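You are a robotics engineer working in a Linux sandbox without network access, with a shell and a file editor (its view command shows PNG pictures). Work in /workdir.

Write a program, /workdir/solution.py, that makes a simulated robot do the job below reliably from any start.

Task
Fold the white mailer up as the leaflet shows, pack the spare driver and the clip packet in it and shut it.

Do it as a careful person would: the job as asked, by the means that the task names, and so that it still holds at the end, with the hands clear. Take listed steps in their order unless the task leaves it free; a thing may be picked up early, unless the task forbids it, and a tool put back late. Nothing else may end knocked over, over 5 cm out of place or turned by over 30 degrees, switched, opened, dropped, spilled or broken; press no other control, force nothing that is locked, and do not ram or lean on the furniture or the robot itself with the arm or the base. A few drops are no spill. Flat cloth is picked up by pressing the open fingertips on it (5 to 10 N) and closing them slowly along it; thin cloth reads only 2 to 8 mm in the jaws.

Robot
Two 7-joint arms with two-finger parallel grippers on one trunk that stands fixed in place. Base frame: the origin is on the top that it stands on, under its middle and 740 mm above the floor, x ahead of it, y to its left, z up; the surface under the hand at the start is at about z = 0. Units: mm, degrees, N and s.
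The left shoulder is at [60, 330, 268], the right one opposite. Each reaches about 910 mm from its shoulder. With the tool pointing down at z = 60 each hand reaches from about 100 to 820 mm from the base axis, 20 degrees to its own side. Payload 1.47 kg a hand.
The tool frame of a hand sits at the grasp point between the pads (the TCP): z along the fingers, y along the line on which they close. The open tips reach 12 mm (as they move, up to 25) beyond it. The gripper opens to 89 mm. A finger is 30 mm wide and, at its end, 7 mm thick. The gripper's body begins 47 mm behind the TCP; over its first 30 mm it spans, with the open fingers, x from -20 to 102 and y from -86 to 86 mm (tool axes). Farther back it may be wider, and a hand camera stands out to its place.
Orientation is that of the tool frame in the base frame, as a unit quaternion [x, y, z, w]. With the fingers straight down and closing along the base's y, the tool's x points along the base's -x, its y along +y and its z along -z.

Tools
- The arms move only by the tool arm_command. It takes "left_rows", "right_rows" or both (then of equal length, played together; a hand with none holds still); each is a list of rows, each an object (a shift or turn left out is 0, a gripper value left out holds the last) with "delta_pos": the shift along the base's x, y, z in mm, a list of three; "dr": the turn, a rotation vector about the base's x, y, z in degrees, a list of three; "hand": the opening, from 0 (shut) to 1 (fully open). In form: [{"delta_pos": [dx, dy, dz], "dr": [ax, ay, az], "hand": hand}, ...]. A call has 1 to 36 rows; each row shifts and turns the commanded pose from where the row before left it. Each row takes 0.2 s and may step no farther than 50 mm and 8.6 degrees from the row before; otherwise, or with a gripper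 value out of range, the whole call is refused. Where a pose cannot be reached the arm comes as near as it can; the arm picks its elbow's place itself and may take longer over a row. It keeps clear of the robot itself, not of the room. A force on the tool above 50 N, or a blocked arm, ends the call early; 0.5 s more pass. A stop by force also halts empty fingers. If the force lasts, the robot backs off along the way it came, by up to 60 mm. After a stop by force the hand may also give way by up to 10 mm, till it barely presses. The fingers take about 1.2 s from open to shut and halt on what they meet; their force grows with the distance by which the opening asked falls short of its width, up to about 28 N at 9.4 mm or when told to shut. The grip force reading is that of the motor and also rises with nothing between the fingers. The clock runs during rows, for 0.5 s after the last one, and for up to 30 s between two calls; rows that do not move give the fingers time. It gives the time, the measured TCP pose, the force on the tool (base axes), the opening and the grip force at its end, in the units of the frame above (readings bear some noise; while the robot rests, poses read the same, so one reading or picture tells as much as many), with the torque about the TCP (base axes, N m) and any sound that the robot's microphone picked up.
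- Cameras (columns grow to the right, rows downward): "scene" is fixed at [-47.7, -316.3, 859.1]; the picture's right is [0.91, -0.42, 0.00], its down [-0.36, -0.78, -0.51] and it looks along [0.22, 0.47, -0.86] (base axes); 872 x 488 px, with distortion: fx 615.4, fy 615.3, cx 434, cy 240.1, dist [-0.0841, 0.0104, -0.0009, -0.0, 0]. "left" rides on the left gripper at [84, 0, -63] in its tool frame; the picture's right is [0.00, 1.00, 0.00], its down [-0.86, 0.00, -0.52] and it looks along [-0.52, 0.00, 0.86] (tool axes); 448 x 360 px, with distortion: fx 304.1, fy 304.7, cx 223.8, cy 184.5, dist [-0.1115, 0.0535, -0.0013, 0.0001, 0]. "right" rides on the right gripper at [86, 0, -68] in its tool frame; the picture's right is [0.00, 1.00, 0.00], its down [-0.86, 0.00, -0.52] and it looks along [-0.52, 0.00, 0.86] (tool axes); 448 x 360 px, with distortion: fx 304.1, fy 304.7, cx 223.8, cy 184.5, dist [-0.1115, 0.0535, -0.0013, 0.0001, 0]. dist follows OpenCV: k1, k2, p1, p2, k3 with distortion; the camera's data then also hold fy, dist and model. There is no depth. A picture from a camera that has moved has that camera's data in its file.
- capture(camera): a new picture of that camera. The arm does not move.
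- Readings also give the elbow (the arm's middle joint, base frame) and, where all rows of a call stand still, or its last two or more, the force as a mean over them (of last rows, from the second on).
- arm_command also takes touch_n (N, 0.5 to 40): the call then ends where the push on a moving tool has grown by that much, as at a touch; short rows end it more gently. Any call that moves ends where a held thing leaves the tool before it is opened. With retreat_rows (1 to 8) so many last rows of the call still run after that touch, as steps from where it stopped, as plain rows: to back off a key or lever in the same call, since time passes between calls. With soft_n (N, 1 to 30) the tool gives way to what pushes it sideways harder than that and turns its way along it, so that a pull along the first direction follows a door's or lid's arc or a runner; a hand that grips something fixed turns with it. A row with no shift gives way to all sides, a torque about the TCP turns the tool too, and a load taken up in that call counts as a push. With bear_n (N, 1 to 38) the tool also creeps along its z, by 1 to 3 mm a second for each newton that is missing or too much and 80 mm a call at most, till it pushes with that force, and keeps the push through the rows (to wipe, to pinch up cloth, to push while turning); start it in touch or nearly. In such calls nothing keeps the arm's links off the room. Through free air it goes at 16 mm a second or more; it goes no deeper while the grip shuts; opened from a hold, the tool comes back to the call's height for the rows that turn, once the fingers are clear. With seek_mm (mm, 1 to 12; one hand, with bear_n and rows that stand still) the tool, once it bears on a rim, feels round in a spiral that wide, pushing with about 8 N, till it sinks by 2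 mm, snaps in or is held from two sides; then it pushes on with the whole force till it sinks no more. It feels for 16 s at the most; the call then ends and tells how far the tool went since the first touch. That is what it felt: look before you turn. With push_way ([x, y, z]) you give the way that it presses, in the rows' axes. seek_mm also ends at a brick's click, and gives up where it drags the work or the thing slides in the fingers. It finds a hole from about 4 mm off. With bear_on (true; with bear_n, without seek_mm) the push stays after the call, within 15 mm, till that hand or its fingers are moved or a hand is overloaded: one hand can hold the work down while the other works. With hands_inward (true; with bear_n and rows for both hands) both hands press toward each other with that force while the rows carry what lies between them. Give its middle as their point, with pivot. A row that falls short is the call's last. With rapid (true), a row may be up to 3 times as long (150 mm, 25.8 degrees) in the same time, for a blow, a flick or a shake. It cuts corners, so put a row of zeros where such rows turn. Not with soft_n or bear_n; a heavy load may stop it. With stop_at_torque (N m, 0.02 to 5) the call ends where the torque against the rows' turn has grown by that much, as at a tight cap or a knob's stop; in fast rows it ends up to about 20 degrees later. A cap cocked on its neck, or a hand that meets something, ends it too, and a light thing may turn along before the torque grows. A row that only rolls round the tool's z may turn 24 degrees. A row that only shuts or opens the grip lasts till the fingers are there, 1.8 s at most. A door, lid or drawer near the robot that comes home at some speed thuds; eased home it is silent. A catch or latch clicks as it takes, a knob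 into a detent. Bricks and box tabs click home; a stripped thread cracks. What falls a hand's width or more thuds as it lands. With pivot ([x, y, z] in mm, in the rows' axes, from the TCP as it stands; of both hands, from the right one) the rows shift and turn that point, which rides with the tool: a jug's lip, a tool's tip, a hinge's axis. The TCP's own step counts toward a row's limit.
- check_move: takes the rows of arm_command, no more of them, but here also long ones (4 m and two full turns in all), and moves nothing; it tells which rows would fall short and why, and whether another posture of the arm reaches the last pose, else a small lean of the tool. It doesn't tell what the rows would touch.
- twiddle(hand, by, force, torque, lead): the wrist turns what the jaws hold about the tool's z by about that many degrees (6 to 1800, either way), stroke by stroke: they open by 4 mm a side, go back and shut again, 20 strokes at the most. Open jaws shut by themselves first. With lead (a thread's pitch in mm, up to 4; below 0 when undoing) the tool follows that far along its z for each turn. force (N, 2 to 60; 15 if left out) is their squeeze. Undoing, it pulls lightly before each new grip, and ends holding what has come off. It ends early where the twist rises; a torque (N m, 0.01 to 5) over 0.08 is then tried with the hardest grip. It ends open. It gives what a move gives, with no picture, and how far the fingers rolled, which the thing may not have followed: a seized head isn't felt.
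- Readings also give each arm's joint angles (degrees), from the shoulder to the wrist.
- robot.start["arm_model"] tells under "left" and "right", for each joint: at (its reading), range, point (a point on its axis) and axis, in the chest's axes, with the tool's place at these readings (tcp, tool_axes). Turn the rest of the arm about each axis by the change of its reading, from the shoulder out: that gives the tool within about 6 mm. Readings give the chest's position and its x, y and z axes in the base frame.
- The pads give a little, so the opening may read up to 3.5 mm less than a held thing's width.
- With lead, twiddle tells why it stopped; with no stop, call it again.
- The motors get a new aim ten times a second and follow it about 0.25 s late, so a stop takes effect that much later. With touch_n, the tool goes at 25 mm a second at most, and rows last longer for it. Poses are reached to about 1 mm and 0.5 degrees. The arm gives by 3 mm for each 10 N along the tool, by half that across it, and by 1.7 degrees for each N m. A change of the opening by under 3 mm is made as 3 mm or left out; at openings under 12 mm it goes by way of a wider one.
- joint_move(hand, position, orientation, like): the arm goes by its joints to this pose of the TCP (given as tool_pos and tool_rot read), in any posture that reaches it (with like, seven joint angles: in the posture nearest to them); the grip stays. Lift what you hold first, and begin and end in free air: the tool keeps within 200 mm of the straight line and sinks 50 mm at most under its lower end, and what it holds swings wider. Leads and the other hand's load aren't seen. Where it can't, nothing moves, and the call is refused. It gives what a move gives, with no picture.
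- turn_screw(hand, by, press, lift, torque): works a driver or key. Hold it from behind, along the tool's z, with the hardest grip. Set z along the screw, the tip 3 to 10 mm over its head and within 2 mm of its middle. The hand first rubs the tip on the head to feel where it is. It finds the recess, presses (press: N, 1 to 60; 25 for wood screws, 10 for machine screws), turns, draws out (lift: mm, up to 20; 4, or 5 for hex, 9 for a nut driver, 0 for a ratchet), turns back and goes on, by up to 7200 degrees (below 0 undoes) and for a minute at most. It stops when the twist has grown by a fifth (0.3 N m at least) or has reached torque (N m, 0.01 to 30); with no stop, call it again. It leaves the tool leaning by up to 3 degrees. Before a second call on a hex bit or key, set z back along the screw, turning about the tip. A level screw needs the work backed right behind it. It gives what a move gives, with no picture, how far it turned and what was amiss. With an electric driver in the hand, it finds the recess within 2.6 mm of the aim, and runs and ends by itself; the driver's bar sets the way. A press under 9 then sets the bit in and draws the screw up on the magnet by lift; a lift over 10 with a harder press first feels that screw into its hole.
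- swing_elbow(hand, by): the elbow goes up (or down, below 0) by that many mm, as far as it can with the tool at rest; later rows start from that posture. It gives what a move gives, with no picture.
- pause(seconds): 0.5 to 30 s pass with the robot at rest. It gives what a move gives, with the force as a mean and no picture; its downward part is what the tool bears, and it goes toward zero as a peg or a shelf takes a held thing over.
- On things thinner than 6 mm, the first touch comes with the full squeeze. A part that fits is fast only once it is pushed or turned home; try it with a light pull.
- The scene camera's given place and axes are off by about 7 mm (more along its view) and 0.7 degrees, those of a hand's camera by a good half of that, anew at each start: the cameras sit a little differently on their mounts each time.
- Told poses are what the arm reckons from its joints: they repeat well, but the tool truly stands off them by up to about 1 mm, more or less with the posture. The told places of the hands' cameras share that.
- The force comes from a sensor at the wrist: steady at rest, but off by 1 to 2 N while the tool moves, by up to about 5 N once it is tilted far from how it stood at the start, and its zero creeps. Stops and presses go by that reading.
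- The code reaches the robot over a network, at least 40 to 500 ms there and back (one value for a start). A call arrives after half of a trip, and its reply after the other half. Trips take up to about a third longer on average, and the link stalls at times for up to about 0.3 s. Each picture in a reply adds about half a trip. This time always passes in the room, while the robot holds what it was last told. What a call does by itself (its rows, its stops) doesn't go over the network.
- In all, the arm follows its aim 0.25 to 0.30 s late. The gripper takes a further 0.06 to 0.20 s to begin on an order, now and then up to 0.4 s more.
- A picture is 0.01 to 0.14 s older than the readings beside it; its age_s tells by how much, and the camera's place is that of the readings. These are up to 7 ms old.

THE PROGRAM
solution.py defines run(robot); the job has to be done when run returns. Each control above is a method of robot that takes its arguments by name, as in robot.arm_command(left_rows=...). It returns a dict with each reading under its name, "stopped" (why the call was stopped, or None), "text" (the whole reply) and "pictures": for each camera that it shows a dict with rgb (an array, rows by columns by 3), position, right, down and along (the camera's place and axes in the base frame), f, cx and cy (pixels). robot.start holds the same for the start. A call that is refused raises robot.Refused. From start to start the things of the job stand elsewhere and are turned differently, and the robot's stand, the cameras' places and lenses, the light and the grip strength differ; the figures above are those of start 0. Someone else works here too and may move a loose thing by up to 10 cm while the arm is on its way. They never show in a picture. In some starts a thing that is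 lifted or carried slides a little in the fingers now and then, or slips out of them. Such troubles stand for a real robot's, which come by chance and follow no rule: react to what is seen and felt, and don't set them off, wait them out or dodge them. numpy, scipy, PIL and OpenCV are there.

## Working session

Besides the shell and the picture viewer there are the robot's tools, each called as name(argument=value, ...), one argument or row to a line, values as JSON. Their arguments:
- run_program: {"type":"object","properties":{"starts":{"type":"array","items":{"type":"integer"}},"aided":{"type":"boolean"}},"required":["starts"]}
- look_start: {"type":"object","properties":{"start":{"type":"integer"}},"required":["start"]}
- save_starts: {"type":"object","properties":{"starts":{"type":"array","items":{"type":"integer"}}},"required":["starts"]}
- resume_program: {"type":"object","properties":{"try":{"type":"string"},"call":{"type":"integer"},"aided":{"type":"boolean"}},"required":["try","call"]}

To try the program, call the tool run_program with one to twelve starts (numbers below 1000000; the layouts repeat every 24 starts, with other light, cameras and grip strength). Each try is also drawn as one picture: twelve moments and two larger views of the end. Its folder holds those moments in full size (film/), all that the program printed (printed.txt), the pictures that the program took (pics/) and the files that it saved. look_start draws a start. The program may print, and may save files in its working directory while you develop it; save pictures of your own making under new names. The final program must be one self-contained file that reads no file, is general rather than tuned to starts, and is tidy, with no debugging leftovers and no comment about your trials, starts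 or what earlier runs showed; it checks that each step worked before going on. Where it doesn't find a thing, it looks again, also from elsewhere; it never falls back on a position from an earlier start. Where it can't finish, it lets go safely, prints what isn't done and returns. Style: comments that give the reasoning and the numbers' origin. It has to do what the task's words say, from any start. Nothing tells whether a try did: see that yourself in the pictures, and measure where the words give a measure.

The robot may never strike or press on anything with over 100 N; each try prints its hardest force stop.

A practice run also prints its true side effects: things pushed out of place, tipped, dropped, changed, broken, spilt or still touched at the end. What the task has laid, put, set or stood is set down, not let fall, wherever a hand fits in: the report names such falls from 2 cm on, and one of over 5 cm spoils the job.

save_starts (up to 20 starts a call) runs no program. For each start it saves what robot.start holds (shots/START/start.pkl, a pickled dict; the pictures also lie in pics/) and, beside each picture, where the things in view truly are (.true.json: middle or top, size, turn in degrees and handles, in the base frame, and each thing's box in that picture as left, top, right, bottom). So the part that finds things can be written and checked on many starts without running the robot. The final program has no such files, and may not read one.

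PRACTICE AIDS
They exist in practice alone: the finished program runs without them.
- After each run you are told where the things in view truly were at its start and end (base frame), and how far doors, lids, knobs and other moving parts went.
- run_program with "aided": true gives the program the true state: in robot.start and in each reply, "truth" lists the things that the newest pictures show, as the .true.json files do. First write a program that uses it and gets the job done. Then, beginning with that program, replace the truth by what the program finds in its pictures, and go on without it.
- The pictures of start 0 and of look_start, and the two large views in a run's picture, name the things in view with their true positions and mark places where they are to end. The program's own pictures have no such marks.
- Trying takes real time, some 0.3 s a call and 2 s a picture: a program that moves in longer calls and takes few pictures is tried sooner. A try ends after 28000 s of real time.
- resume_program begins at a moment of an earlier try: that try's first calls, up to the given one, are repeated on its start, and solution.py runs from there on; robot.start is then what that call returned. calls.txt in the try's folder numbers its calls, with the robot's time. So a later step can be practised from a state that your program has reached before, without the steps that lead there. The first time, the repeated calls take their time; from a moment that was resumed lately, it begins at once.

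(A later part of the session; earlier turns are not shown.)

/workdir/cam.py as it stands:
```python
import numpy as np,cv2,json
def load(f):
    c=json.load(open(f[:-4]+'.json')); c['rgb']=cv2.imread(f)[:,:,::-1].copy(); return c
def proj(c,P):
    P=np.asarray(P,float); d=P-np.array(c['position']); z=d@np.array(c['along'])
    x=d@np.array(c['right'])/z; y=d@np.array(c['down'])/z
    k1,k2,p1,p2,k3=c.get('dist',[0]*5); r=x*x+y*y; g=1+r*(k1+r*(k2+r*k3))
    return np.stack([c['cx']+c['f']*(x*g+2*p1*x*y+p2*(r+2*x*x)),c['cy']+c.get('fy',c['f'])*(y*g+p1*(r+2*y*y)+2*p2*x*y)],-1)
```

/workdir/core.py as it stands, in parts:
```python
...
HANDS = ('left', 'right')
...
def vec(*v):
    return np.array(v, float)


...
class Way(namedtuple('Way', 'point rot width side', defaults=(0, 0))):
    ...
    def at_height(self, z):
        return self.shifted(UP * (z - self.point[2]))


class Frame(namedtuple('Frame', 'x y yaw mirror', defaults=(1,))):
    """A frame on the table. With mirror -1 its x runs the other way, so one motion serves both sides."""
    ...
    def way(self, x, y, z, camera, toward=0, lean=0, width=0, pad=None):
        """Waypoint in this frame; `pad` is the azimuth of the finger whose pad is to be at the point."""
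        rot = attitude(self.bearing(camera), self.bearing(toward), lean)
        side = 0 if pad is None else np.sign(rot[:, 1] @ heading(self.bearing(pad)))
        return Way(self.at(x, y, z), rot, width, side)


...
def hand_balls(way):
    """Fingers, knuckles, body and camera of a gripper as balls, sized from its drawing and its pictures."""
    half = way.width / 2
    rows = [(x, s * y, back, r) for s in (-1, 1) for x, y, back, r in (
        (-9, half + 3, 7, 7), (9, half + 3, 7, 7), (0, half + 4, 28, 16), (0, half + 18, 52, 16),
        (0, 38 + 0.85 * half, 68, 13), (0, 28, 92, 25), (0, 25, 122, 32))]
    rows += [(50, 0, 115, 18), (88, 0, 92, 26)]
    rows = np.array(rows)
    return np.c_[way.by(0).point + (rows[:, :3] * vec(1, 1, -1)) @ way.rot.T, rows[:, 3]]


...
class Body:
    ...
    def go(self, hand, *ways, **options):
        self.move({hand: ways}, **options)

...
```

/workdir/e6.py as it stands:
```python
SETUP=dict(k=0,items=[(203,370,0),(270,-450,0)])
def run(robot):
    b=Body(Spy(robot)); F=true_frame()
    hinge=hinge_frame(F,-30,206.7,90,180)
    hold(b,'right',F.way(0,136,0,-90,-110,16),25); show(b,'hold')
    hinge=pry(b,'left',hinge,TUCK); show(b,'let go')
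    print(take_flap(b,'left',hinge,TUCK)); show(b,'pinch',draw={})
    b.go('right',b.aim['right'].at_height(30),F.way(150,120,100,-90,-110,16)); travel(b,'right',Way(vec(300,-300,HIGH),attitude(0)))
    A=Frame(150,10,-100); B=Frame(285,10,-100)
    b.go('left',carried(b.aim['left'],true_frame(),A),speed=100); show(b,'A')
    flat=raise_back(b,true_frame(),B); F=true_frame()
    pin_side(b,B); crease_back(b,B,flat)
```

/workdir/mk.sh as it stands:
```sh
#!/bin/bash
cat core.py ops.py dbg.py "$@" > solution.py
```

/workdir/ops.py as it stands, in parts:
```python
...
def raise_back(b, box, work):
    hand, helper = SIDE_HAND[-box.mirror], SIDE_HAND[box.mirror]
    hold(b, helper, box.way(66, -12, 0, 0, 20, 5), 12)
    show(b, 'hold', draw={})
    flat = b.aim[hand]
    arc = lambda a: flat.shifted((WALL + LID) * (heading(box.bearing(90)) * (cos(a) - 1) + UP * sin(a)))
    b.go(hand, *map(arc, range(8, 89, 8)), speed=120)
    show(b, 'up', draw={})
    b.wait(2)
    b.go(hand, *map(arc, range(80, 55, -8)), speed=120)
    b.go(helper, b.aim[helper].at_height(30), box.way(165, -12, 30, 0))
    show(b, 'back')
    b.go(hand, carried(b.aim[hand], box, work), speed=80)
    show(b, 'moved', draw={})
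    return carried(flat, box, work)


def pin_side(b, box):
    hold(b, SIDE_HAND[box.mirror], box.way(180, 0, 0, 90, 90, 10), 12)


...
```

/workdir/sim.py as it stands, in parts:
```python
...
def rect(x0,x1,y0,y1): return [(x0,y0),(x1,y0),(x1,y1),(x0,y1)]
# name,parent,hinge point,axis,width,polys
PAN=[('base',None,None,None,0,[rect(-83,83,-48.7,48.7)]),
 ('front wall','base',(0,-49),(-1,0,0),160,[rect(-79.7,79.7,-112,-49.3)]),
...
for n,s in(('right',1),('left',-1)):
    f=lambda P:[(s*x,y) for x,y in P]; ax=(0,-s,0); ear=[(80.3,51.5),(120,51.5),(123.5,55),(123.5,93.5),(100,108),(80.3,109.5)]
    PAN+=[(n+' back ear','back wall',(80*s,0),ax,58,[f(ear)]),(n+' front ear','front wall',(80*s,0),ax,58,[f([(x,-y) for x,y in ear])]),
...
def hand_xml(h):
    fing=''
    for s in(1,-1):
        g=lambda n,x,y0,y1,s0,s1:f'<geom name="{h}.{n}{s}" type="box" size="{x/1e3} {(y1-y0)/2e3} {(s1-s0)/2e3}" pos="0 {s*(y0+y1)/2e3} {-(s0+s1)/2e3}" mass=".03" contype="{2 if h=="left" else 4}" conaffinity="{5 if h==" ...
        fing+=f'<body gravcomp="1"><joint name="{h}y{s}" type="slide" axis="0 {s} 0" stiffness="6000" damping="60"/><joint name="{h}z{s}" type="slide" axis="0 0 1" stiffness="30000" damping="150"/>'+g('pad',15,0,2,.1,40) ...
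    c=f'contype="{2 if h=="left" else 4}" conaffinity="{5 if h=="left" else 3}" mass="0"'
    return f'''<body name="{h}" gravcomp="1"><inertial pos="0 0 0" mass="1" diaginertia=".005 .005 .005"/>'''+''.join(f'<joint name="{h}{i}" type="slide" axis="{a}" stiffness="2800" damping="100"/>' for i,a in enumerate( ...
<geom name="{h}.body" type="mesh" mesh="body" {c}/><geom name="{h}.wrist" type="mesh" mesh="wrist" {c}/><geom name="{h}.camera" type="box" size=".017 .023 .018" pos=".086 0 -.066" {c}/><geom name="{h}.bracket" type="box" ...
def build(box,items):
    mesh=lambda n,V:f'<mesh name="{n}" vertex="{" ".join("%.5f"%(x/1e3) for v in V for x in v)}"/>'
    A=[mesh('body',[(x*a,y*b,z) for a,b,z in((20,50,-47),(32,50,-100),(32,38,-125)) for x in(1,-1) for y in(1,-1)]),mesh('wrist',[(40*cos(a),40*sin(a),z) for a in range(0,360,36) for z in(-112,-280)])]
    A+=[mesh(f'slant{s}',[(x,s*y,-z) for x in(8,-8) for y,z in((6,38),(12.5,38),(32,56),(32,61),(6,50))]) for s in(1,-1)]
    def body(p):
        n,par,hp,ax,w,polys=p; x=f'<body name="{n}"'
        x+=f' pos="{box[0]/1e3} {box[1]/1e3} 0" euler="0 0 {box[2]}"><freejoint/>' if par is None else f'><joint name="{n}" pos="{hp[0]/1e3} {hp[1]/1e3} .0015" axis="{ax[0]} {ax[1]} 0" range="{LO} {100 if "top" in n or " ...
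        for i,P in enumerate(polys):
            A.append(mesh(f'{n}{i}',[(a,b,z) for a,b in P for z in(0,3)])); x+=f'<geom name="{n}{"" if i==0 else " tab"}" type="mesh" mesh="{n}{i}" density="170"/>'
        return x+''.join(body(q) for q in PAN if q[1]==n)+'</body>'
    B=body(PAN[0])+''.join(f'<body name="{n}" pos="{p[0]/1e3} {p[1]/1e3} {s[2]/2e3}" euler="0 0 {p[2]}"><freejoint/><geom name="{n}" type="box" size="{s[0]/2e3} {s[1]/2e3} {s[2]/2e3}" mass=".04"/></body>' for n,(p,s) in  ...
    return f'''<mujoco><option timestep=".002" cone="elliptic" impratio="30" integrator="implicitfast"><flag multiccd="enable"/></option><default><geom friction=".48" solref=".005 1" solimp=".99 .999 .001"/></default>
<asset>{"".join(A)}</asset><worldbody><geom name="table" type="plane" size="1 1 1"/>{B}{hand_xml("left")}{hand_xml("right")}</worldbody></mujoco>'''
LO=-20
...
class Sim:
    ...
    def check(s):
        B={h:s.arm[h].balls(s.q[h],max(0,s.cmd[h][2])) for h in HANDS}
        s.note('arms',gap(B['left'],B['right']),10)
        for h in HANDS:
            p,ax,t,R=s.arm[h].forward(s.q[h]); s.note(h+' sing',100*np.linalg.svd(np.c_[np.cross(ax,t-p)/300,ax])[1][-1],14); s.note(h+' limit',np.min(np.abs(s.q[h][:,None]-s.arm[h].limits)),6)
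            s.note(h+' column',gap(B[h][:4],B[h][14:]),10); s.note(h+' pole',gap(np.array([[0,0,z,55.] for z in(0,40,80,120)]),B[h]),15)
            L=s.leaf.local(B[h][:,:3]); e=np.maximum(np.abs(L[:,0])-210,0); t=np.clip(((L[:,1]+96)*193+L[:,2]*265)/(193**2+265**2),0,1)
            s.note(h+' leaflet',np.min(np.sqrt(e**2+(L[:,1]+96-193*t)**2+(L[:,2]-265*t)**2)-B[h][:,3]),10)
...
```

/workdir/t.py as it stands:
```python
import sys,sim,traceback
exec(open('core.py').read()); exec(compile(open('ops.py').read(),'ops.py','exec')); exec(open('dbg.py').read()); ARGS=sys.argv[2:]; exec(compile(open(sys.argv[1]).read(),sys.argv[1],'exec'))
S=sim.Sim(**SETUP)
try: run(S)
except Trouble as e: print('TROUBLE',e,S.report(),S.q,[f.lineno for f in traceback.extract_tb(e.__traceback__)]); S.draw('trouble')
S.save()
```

View /workdir/pics/m.png

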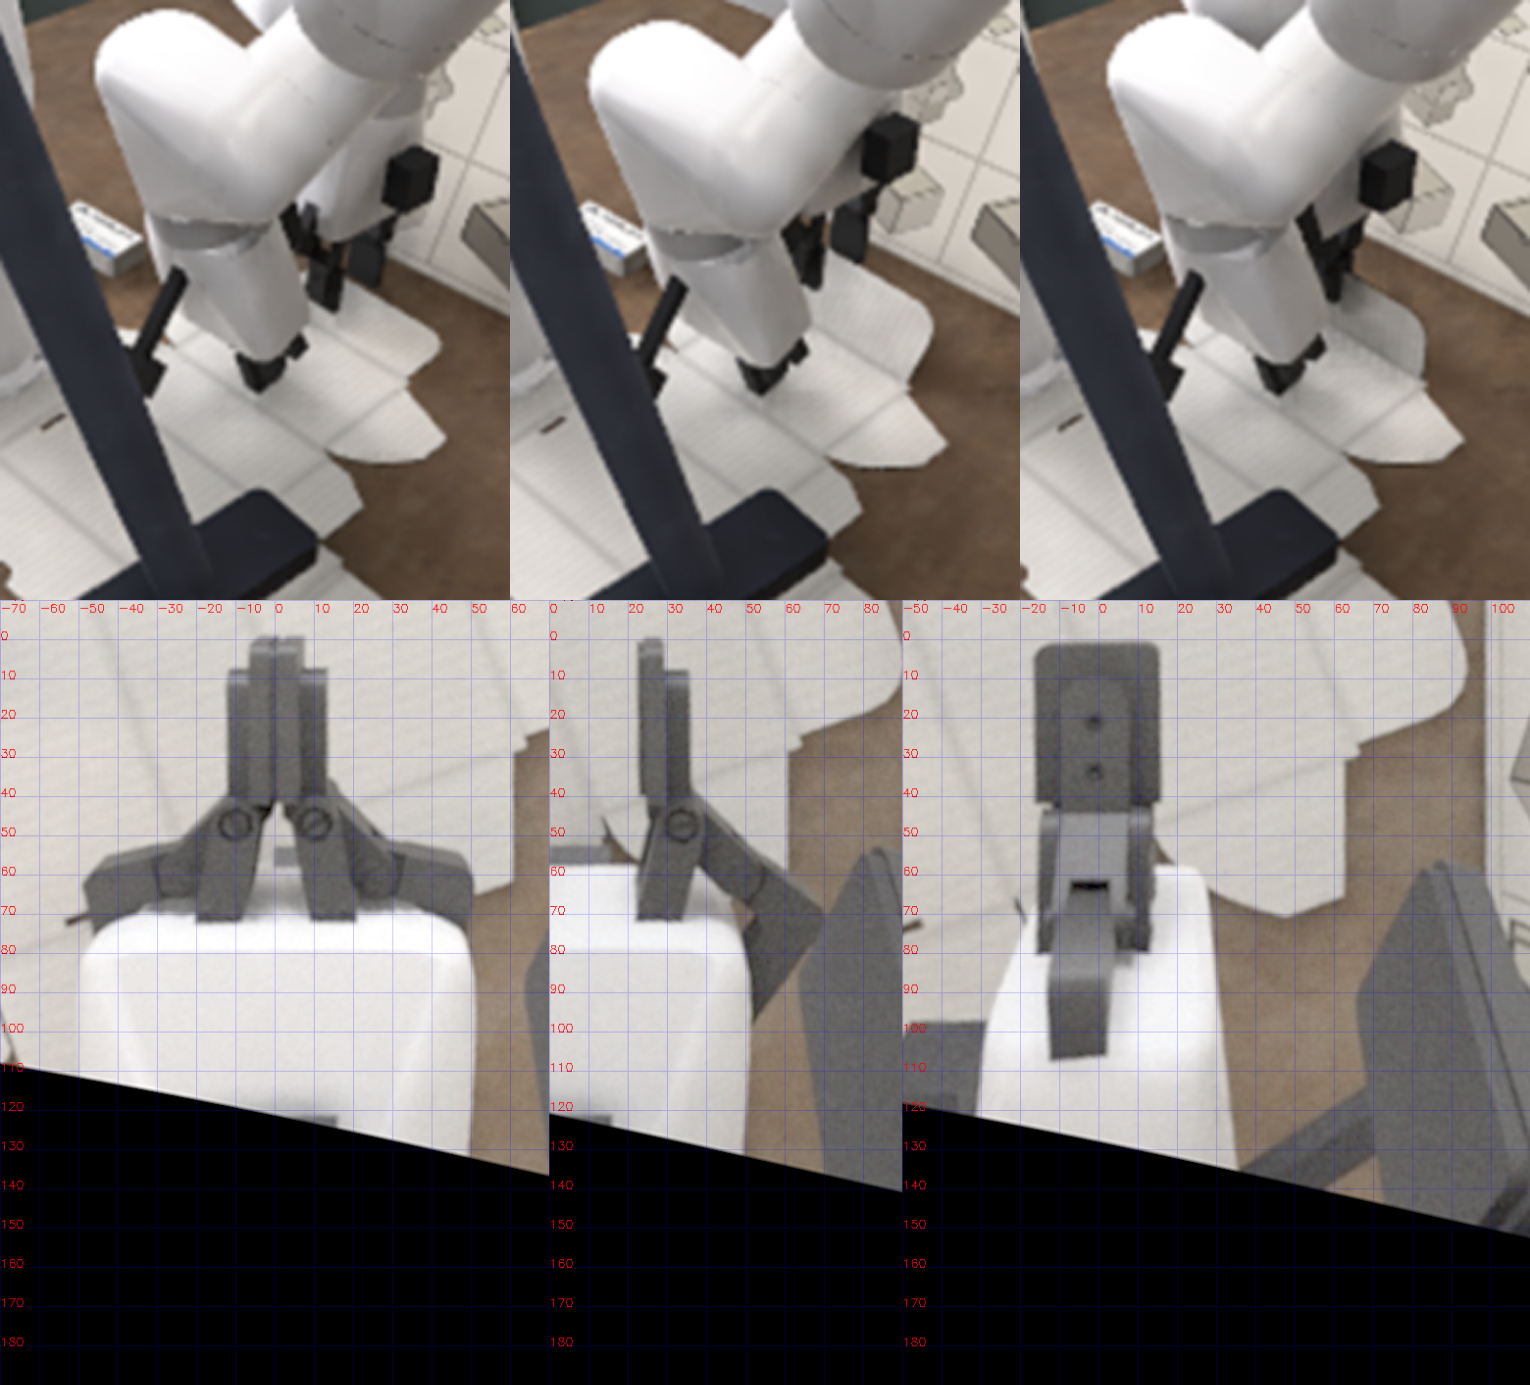

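```bash
cd /workdir && cat > t_shape.py <<'E'
from core import *
from cam import proj,load
import pickle,glob
out=[]
for k in range(28):
    s=pickle.load(open(f'shots/{k}/start.pkl','rb')); c=s['pictures']['scene']
    for h in HANDS:
        p=np.array(s[h+'_tool_pos']); R=Rotation.from_quat(s[h+'_tool_rot']).as_matrix()
        m=p-R[:,2]*130; uv=proj(c,m); H,W=c['rgb'].shape[:2]
        v=(np.array(c['position'])-m)@R; v/=np.linalg.norm(v)
        if 30<uv[0]<W-30 and 30<uv[1]<H-30 and (m-c['position'])@c['along']>100: print(k,h,uv.round(),v.round(2))
E
python3 t_shape.py; ls runs/014*/pics/*.png runs/015*/pics/*.png runs/019*/pics/*.png; cat old/e3.py
```

```text
0 right [750.  40.] [ 0.69 -0.42 -0.58]
1 left [465. 119.] [ 0.7  -0.63 -0.34]
1 right [577. 199.] [ 0.77 -0.46 -0.45]
2 right [562.  92.] [ 0.63 -0.19 -0.75]
3 left [103.  35.] [ 0.75  0.52 -0.41]
4 right [618.  62.] [ 0.64 -0.54 -0.54]
7 left [233.  32.] [ 0.72  0.36 -0.59]
9 right [695.  44.] [ 0.66 -0.38 -0.64]
11 left [253.  63.] [ 0.79  0.21 -0.58]
12 right [678.  54.] [ 0.28 -0.95 -0.15]
13 left [253. 126.] [ 0.69  0.42 -0.59]
15 left [313.  66.] [ 0.34 -0.82 -0.46]
15 right [605. 152.] [ 0.66 -0.5  -0.56]
17 left [677.  58.] [-0.02 -0.94 -0.33]
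17 right [202. 244.] [-0.68 -0.41 -0.61]
18 left [259.  38.] [ 0.43 -0.85 -0.3 ]
18 right [613. 137.] [ 0.79 -0.44 -0.43]
19 left [501.  40.] [ 0.68 -0.73  0.09]
20 left [176. 168.] [ 0.64  0.37 -0.67]
21 right [694.  78.] [ 0.77 -0.57 -0.3 ]
22 right [634.  47.] [ 0.77 -0.56 -0.32]
23 left [102.  51.] [ 0.85  0.43 -0.32]
25 left [186. 114.] [ 0.62  0.49 -0.62]
26 right [606.  39.] [ 0.8  -0.54 -0.26]
27 left [233.  37.] [ 0.88  0.36 -0.31]
runs/014_start24/pics/034_scene.png
runs/015_start16/pics/000_left.png
runs/015_start16/pics/000_right.png
runs/015_start16/pics/000_scene.png
runs/015_start16/pics/008_left.png
runs/015_start16/pics/011_left.png
runs/015_start16/pics/015_left.png
runs/015_start16/pics/017_left.png
runs/015_start40/pics/000_left.png
runs/015_start40/pics/000_right.png
runs/015_start40/pics/000_scene.png
runs/015_start40/pics/008_left.png
runs/015_start40/pics/011_left.png
runs/015_start40/pics/015_left.png
runs/015_start40/pics/017_left.png
runs/019_start24/pics/042_scene.png
def run(robot):
    b=Bot(robot)
    b.grip(right=0)
    R=lean(-90,90)@down(-90)
    b.move(right=[([330,-100,300],down(90)),([300,-50,200],down(0)),([300,-30,150],lean(-90,45)@down(-45)),([300,40,135],R)])
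    RL=down(90)@rot([0,1,0],31)
    def look(q):
        b.move(left=[(A(q)-RL@[84,0,-63]+RL[:,2]*12,RL)])
    b.move(left=[([400,200,300],down(-90)),([350,200,300],down(0))])
    look([300,20,330])
    def shot():
        b.cap('left'); print(b.last['right_tool_pos'],b.last['right_tool_rot'],b.last['right_grip_width'])
    shot(); b.grip(right=45); shot(); b.grip(right=0)
    b.move(right=[([300,40,135],lean(-90,90)@down(0))]); shot()
    look([300,0,480]); shot()
```

```bash
cd /workdir && cat > t_shape.py <<'E'
from core import *
from cam import proj,load
import pickle,glob
out=[]
for k,h in [(17,'left'),(15,'left'),(12,'right'),(17,'right')]:
    s=pickle.load(open(f'shots/{k}/start.pkl','rb')); c=s['pictures']['scene']
    p=np.array(s[h+'_tool_pos']); R=Rotation.from_quat(s[h+'_tool_rot']).as_matrix(); S=1.6
    X,Z=np.meshgrid(np.arange(-120,120,1/S),np.arange(-320,40,1/S))
    ax=R[:,0]; o=p
    if len(out)==3: ax=R[:,1]; o=p-R[:,0]*60
    uv=proj(c,o+X[...,None]*ax+Z[...,None]*R[:,2]).astype(np.float32)
    im=cv2.remap(c['rgb'][:,:,::-1].copy(),uv[...,0],uv[...,1],cv2.INTER_CUBIC); o=im.copy()
    for x in range(-120,120,20): cv2.line(o,(int((x+120)*S),0),(int((x+120)*S),2000),(255,0,0)); cv2.putText(im,str(x),(int((x+120)*S),12),0,.35,(0,0,255))
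    for y in range(-320,40,20): cv2.line(o,(0,int((y+320)*S)),(2000,int((y+320)*S)),(255,0,0)); cv2.putText(im,str(y),(0,int((y+320)*S)),0,.35,(0,0,255))
    out.append(cv2.addWeighted(im,.8,o,.2,0))
cv2.imwrite('pics/m.png',np.hstack(out))
E
python3 t_shape.py
```

```text
(no output)
```

View /workdir/pics/m.png

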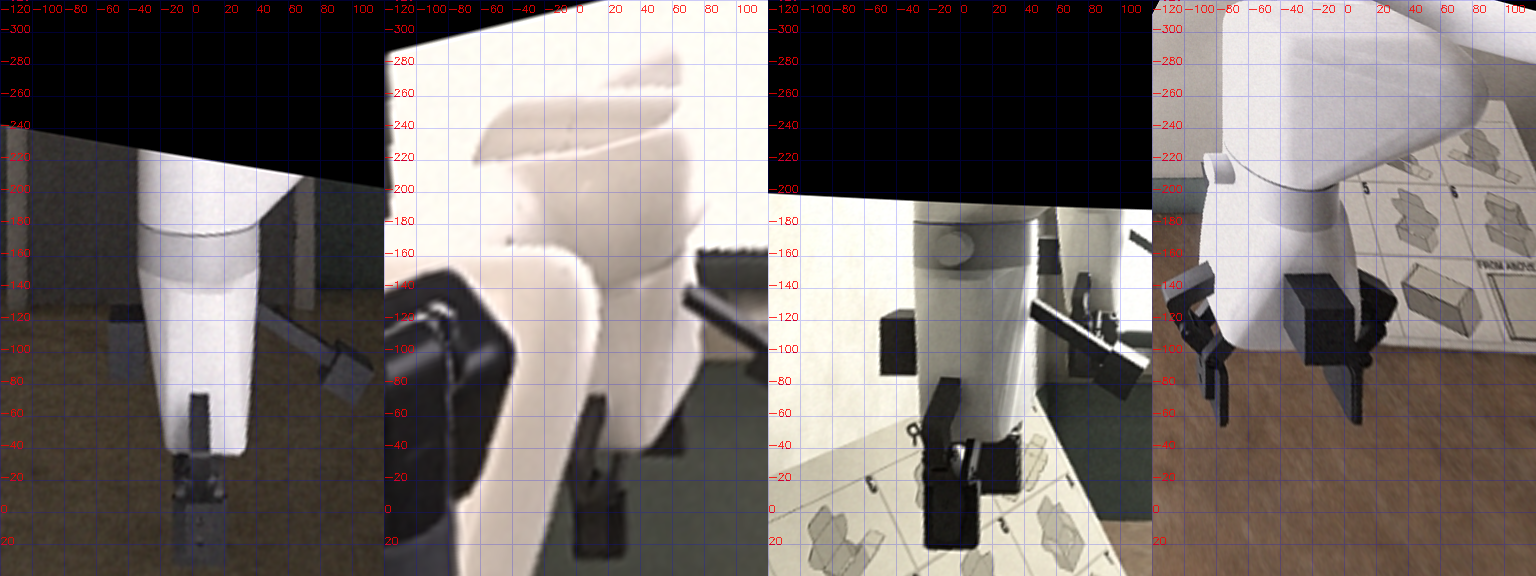

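```bash
cd /workdir && cat > t_shape.py <<'E'
from core import *
from cam import proj,load
import pickle,glob
out=[];P=[]
for k in range(28):
    s=pickle.load(open(f'shots/{k}/start.pkl','rb')); c=s['pictures']['scene']
    o=[]
    for h in HANDS:
        R=Rotation.from_quat(s[h+'_tool_rot']).as_matrix(); q=s['pictures'][h]
        o+=[np.array(s[h+'_tool_pos']).round().astype(int),((np.array(q['position'])-s[h+'_tool_pos'])@R).round().astype(int)]
    print(k,np.array(c['position']).round().astype(int),*o,(np.array(q['along'])@R).round(2),round(q['f']),q['rgb'].shape[:2])
    uv=proj(c,vec(0,0,60)); sc=c['f']/np.linalg.norm(np.array(c['position'])-[0,0,60])
    M=np.array([[1/sc*.6,0,105-uv[0]/sc*.6],[0,1/sc*.6,120-uv[1]/sc*.6]]); im=cv2.warpAffine(c['rgb'][:,:,::-1],M,(210,210)); cv2.putText(im,str(k),(3,15),0,.5,(0,255,255)); out.append(im)
cv2.imwrite('pics/m.png',np.vstack([np.hstack(out[i:i+7]) for i in range(0,28,7)]))
E
python3 t_shape.py
```

```text
0 [ -48 -316  859] [ 68 730 289] [ 83   0 -62] [512  26 261] [ 87   2 -68] [-0.52 -0.    0.86] 304 (360, 448)
1 [ -888 -1299  1023] [456 -76 233] [ 86   1 -67] [  68 -730  338] [ 88   0 -68] [-0.52 -0.    0.86] 304 (360, 448)
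2 [ -41  -68 1018] [396 442 328] [ 86   0 -67] [456  82 293] [ 88   0 -67] [-0.52  0.    0.86] 304 (360, 448)
3 [-184  426  781] [462 -26 297] [ 86  -1 -67] [  68 -730  238] [ 87   2 -67] [-0.52  0.    0.86] 304 (360, 448)
4 [-133 -403  850] [ 69 730 251] [ 87   0 -67] [390  35 283] [ 86   0 -68] [-0.52  0.    0.86] 304 (360, 448)
5 [-456 -292  706] [ 69 731 327] [ 86   0 -67] [386  68 317] [ 87   1 -68] [-0.52 -0.    0.86] 304 (360, 448)
6 [-233 -352  626] [ 68 730 341] [ 87   0 -67] [457  72 236] [ 85   0 -68] [-0.52  0.    0.86] 304 (360, 448)
7 [-138  298  939] [462  -3 314] [ 88   0 -68] [  68 -730  234] [ 85  -1 -68] [-0.52  0.    0.86] 304 (360, 448)
8 [-405  299  704] [388 -54 280] [ 87  -1 -67] [  68 -730  282] [ 86   1 -68] [-0.52  0.    0.86] 304 (360, 448)
9 [ -27 -256  882] [ 69 730 321] [ 87   1 -67] [462  26 280] [ 86  -1 -67] [-0.52 -0.    0.86] 304 (360, 448)
10 [ -51  195 1140] [ 68 730 261] [ 86   0 -67] [460  50 238] [ 87   1 -68] [-0.52  0.    0.86] 304 (360, 448)
11 [-310  200 1013] [463  -9 315] [ 86  -1 -67] [  68 -731  324] [ 86   1 -68] [-0.52  0.    0.86] 304 (360, 448)
12 [ 181 -679  535] [395 458 296] [ 87   0 -67] [390  32 292] [ 85   0 -68] [-0.52 -0.    0.86] 304 (360, 448)
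13 [-139  336  852] [462 -34 212] [ 86  -1 -67] [  69 -731  333] [ 86   1 -68] [-0.52  0.    0.86] 304 (360, 448)
14 [-240 -585  695] [ 69 730 315] [ 86  -1 -67] [458  69 248] [ 86   2 -67] [-0.52  0.    0.86] 304 (360, 448)
15 [-531 -716 1286] [ 69 730 342] [ 87   0 -67] [463  23 315] [ 85   0 -67] [-0.52  0.    0.86] 304 (360, 448)
16 [-333 -513  582] [425 184 294] [ 87  -1 -67] [ 418 -200  294] [ 85   1 -68] [-0.52  0.    0.86] 304 (360, 448)
17 [ 406 -937  750] [389 -48 308] [ 87  -1 -67] [  68 -730  319] [ 86   1 -68] [-0.52  0.    0.86] 304 (360, 448)
18 [-562 -514  908] [ 69 730 342] [ 86   1 -67] [391  20 254] [ 88  -1 -66] [-0.52 -0.    0.86] 304 (360, 448)
19 [-407 -433  308] [431 474 286] [ 87   0 -67] [454  88 297] [ 85  -1 -68] [-0.52  0.    0.86] 304 (360, 448)
20 [  6 269 899] [504 -22 242] [ 86   1 -67] [  67 -730  341] [ 88  -1 -67] [-0.52 -0.    0.85] 304 (360, 448)
21 [-393 -655  805] [ 68 730 342] [ 87   1 -67] [506   3 330] [ 87  -1 -68] [-0.52 -0.    0.86] 304 (360, 448)
22 [-247 -402  732] [411 492 314] [ 87  -1 -67] [387  59 340] [ 86   0 -67] [-0.52  0.    0.86] 304 (360, 448)
23 [-256  349  690] [463 -13 290] [ 86   0 -67] [ 186 -710  341] [ 88   0 -68] [-0.52  0.    0.86] 304 (360, 448)
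24 [-278 -361  688] [ 69 731 329] [ 87   0 -67] [462  28 332] [ 88  -1 -67] [-0.52  0.    0.86] 304 (360, 448)
25 [-186  482 1114] [462 -32 338] [ 86   0 -67] [  68 -731  277] [ 88   0 -68] [-0.52 -0.    0.86] 304 (360, 448)
26 [-316 -444  690] [394 514 319] [ 86   1 -68] [390  35 335] [ 87  -1 -68] [-0.52  0.    0.86] 304 (360, 448)
27 [-378  329  748] [463 -17 325] [ 87   0 -67] [  69 -731  342] [ 85  -1 -67] [-0.52  0.    0.86] 304 (360, 448)
```

View /workdir/pics/m.png

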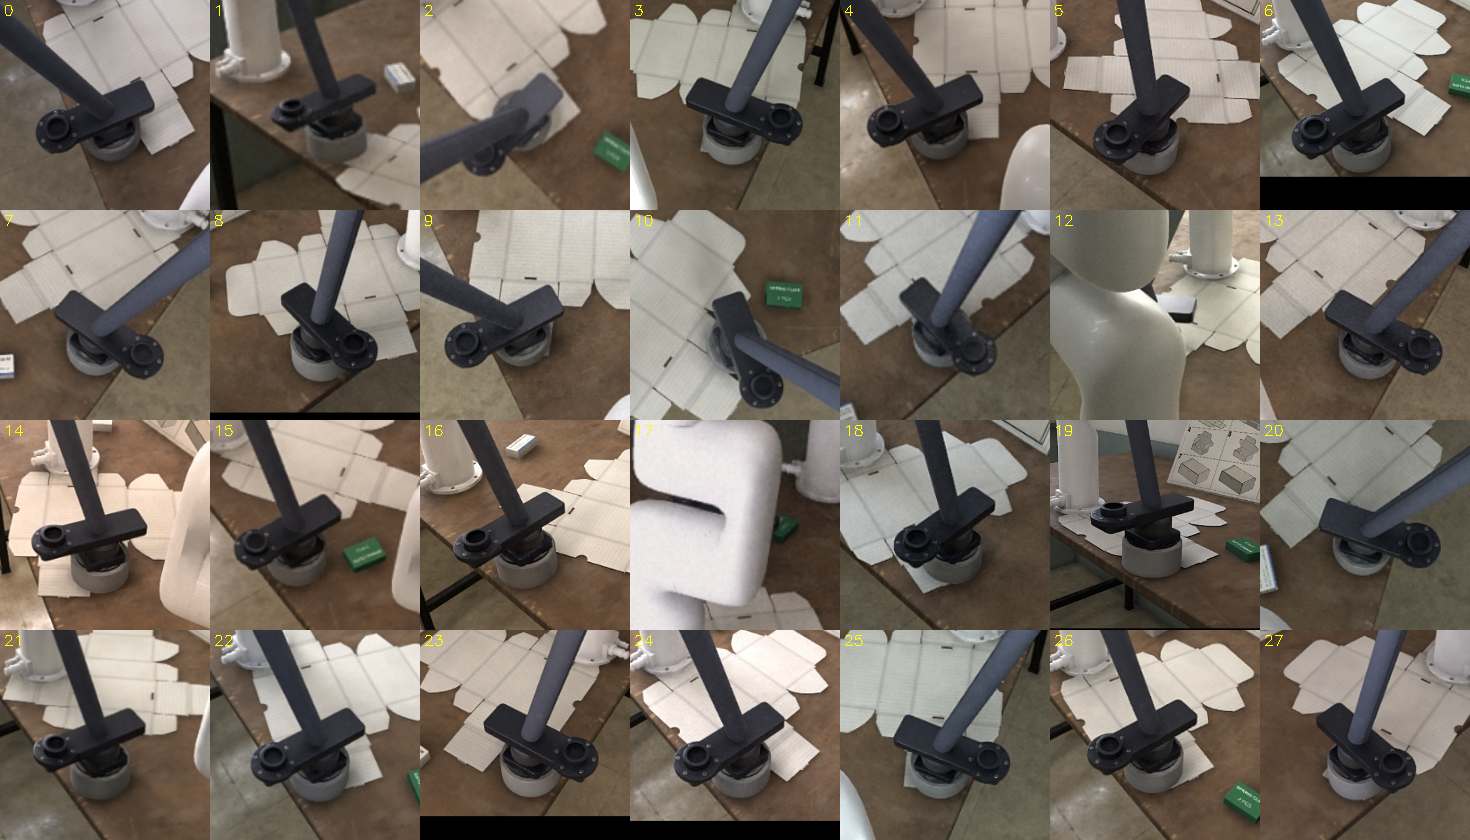

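```bash
cd /workdir
python3 - <<'E'
s=open('core.py').read()
s=s.replace("rows += [(50, 0, 115, 18), (88, 0, 92, 26)]","rows += [(52, 0, 142, 16), (90, 0, 108, 26), (-40, 0, 124, 21), (-40, 0, 144, 21)]")
open('core.py','w').write(s)
s=open('sim.py').read()
s=s.replace('size=".017 .023 .018" pos=".086 0 -.066"','size=".015 .021 .015" pos=".093 0 -.082" euler="0 -31 0"').replace('size=".035 .02 .003" pos=".055 0 -.095" euler="0 -25 0" {c}/>','size=".04 .015 .003" pos=".068 0 -.114" euler="0 -31 0" {c}/><geom name="{h}.block" type="box" size=".015 .014 .021" pos="-.043 0 -.109" {c}/>')
s=s.replace("for z in(-112,-280)","for z in(-125,-280)").replace("(20,50,-47),(32,50,-100),(32,38,-125)","(22,50,-45),(32,50,-100),(36,42,-135)")
s=s.replace("np.array([[0,0,z,55.] for z in(0,40,80,120)])","np.array([[0,0,z,55. if z<130 else 22] for z in range(0,700,30)])")
s=s.replace('</worldbody></mujoco>','</worldbody><contact>{"".join(f\'<exclude body1="{a} {e} ear" body2="{o}"/>\' for a in HANDS for e in ("front","back") for o in ("base",))*EXCL}</contact></mujoco>').replace("LO=-20","LO=-60; EXCL=0")
s=s.replace("ear=[(80.3,51.5),(120,51.5)","ear=[(80.3,56),(90,52.2),(120,52.2)").replace("rect(-83,83,-48.7,48.7)","rect(-83,83,-47.5,47.5)")
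s=s.replace("mesh('wrist'","mesh('wrist'").replace('stiffness="30" damping=".8"','stiffness="60" damping="1.1"')
open('sim.py','w').write(s)
s=open('ops.py').read()
s=s.replace("    b.go(helper, b.aim[helper].at_height(30), box.way(165, -12, 30, 0))\n","    b.go(helper, b.aim[helper].at_height(60), box.way(110, -12, 160, 0))\n").replace("box.way(180, 0, 0, 90, 90, 10)","box.way(188, 0, 0, 90, 90, 6)")
open('ops.py','w').write(s)
s=open('e6.py').read()
s=s.replace("A=Frame(150,10,-100); B=Frame(285,10,-100)","A=Frame(150,0,-90); B=Frame(297,0,-90)").replace("F.way(0,136,0,-90,-110,16)","F.way(15,136,0,-60,-70,24)").replace("F.way(150,120,100,-90,-110,16)","F.way(150,120,100,-60,-70,10)")
open('e6.py','w').write(s)
E
python3 t.py e6.py | cut -c1-220; ./mk.sh e6.py
```

```text
hold [#5 6s/1] box(70 152 -85) R(15 136 9)f(-0.5 0.4 23.6)w0
       R.finger~l:24
pried -3.1 [#16 17s/4] box(69 151 -84) tf=63 L(-28 211 52)f(-1.7 8.4 13.6)w41 R(16 136 9)f(-0.0 -2.2 23.5)w0
       L.finger~t:6 L.pad~tf:17 R.finger~l:25
let go [#17 18s/4] box(69 151 -84) tf=31 L(-27 242 35)f(-0.0 -0.0 0.0)w40 R(16 136 9)f(-0.0 -2.0 23.5)w0
       L.pad~tf:16 R.finger~l:24
True
pinch [#19 21s/5] box(69 151 -85) tf=90 L(-31 206 28)f(0.9 3.5 0.1)w3 R(14 136 9)f(-0.1 -1.9 23.5)w0
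       L.pad~tf:59 R.finger~l:28
A [#24 28s/7] box(149 0 -90) tf=90 L(-29 207 31)f(-0.1 -2.3 7.4)w2
       L.pad~tf:62 R.finger~l:15
hold [#28 32s/8] box(150 -0 -90) tf=90 L(-29 207 32)f(0.1 0.3 9.6)w3 R(66 -13 4)f(-0.3 -0.1 11.5)w0
       L.pad~tf:62 R.finger~b:12
up [#29 35s/10] box(145 0 -90) bw=85 l=2 tf=4 L(-29 60 191)f(-0.1 1.6 12.4)w1 R(66 -8 4)f(-1.2 0.1 11.3)w0
       L.pad~tf:62 R.finger~b:22
back [#32 40s/12] box(142 0 -90) bw=52 tf=37 L(-29 145 159)f(0.1 0.1 0.1)w3 R(110 -5 160)f(0.0 0.0 -0.0)w0
       L.pad~tf:61 R.finger~b:22
moved [#33 42s/13] box(287 -0 -90) bw=51 tf=39 L(-29 148 159)f(0.1 0.1 -0.1)w3 R(110 -150 160)f(-0.0 -0.0 -0.0)w0
       L.pad~tf:59
behind [#40 51s/16] box(287 -1 -90) bw=67 l=2 tf=117 L(-31 23 146)f(0.2 0.5 1.9)w84 R(187 10 4)f(0.1 -0.0 11.5)w0
       L.finger~tf:3 L.pad~tf:61 R.finger~riw:15 R.pad~riw:0.6
120 [#42 53s/17] box(287 -1 -90) bw=35 tf=60 L(-31 -54 126)f(0.0 0.0 0.0)w84 R(187 10 4)f(0.1 -0.0 11.5)w0
       L.finger~tf:2 R.finger~riw:12
130 [#43 54s/17] box(287 -1 -90) bw=35 tf=60 L(-31 -74 112)f(0.0 0.0 0.0)w84 R(187 10 4)f(0.1 -0.0 11.5)w0
       R.finger~riw:12
140 [#44 54s/17] box(287 -1 -90) bw=35 tf=60 L(-31 -92 94)f(0.0 0.0 0.0)w84 R(187 10 4)f(0.1 -0.0 11.5)w0
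       R.finger~riw:12
150 [#45 55s/17] box(287 -1 -90) bw=35 tf=60 L(-31 -106 74)f(0.0 0.0 0.0)w84 R(187 10 4)f(0.1 -0.0 11.5)w0
       R.finger~riw:12
160 [#46 56s/17] box(287 -1 -90) bw=35 tf=60 L(-31 -116 52)f(0.0 0.0 0.0)w84 R(187 10 4)f(0.1 -0.0 11.5)w0
       R.finger~riw:12
pressed [#47 61s/18] box(287 -1 -90) bw=35 tf=60 L(-31 -116 52)f(0.0 0.0 0.0)w84 R(187 10 4)f(0.1 -0.0 11.5)w0
       R.finger~riw:12
released [#49 67s/18] box(287 -1 -90) bw=35 tf=60 L(-31 -65 172)f(0.0 -0.0 0.0)w0 R(187 10 4)f(0.0 -0.0 11.5)w0
       R.finger~riw:12
nudged [#50 70s/19] box(287 -1 -90) bw=35 tf=60 L(-31 -50 180)f(0.0 0.0 -0.0)w0 R(187 10 4)f(0.0 -0.0 11.5)w0
       R.finger~riw:12
```

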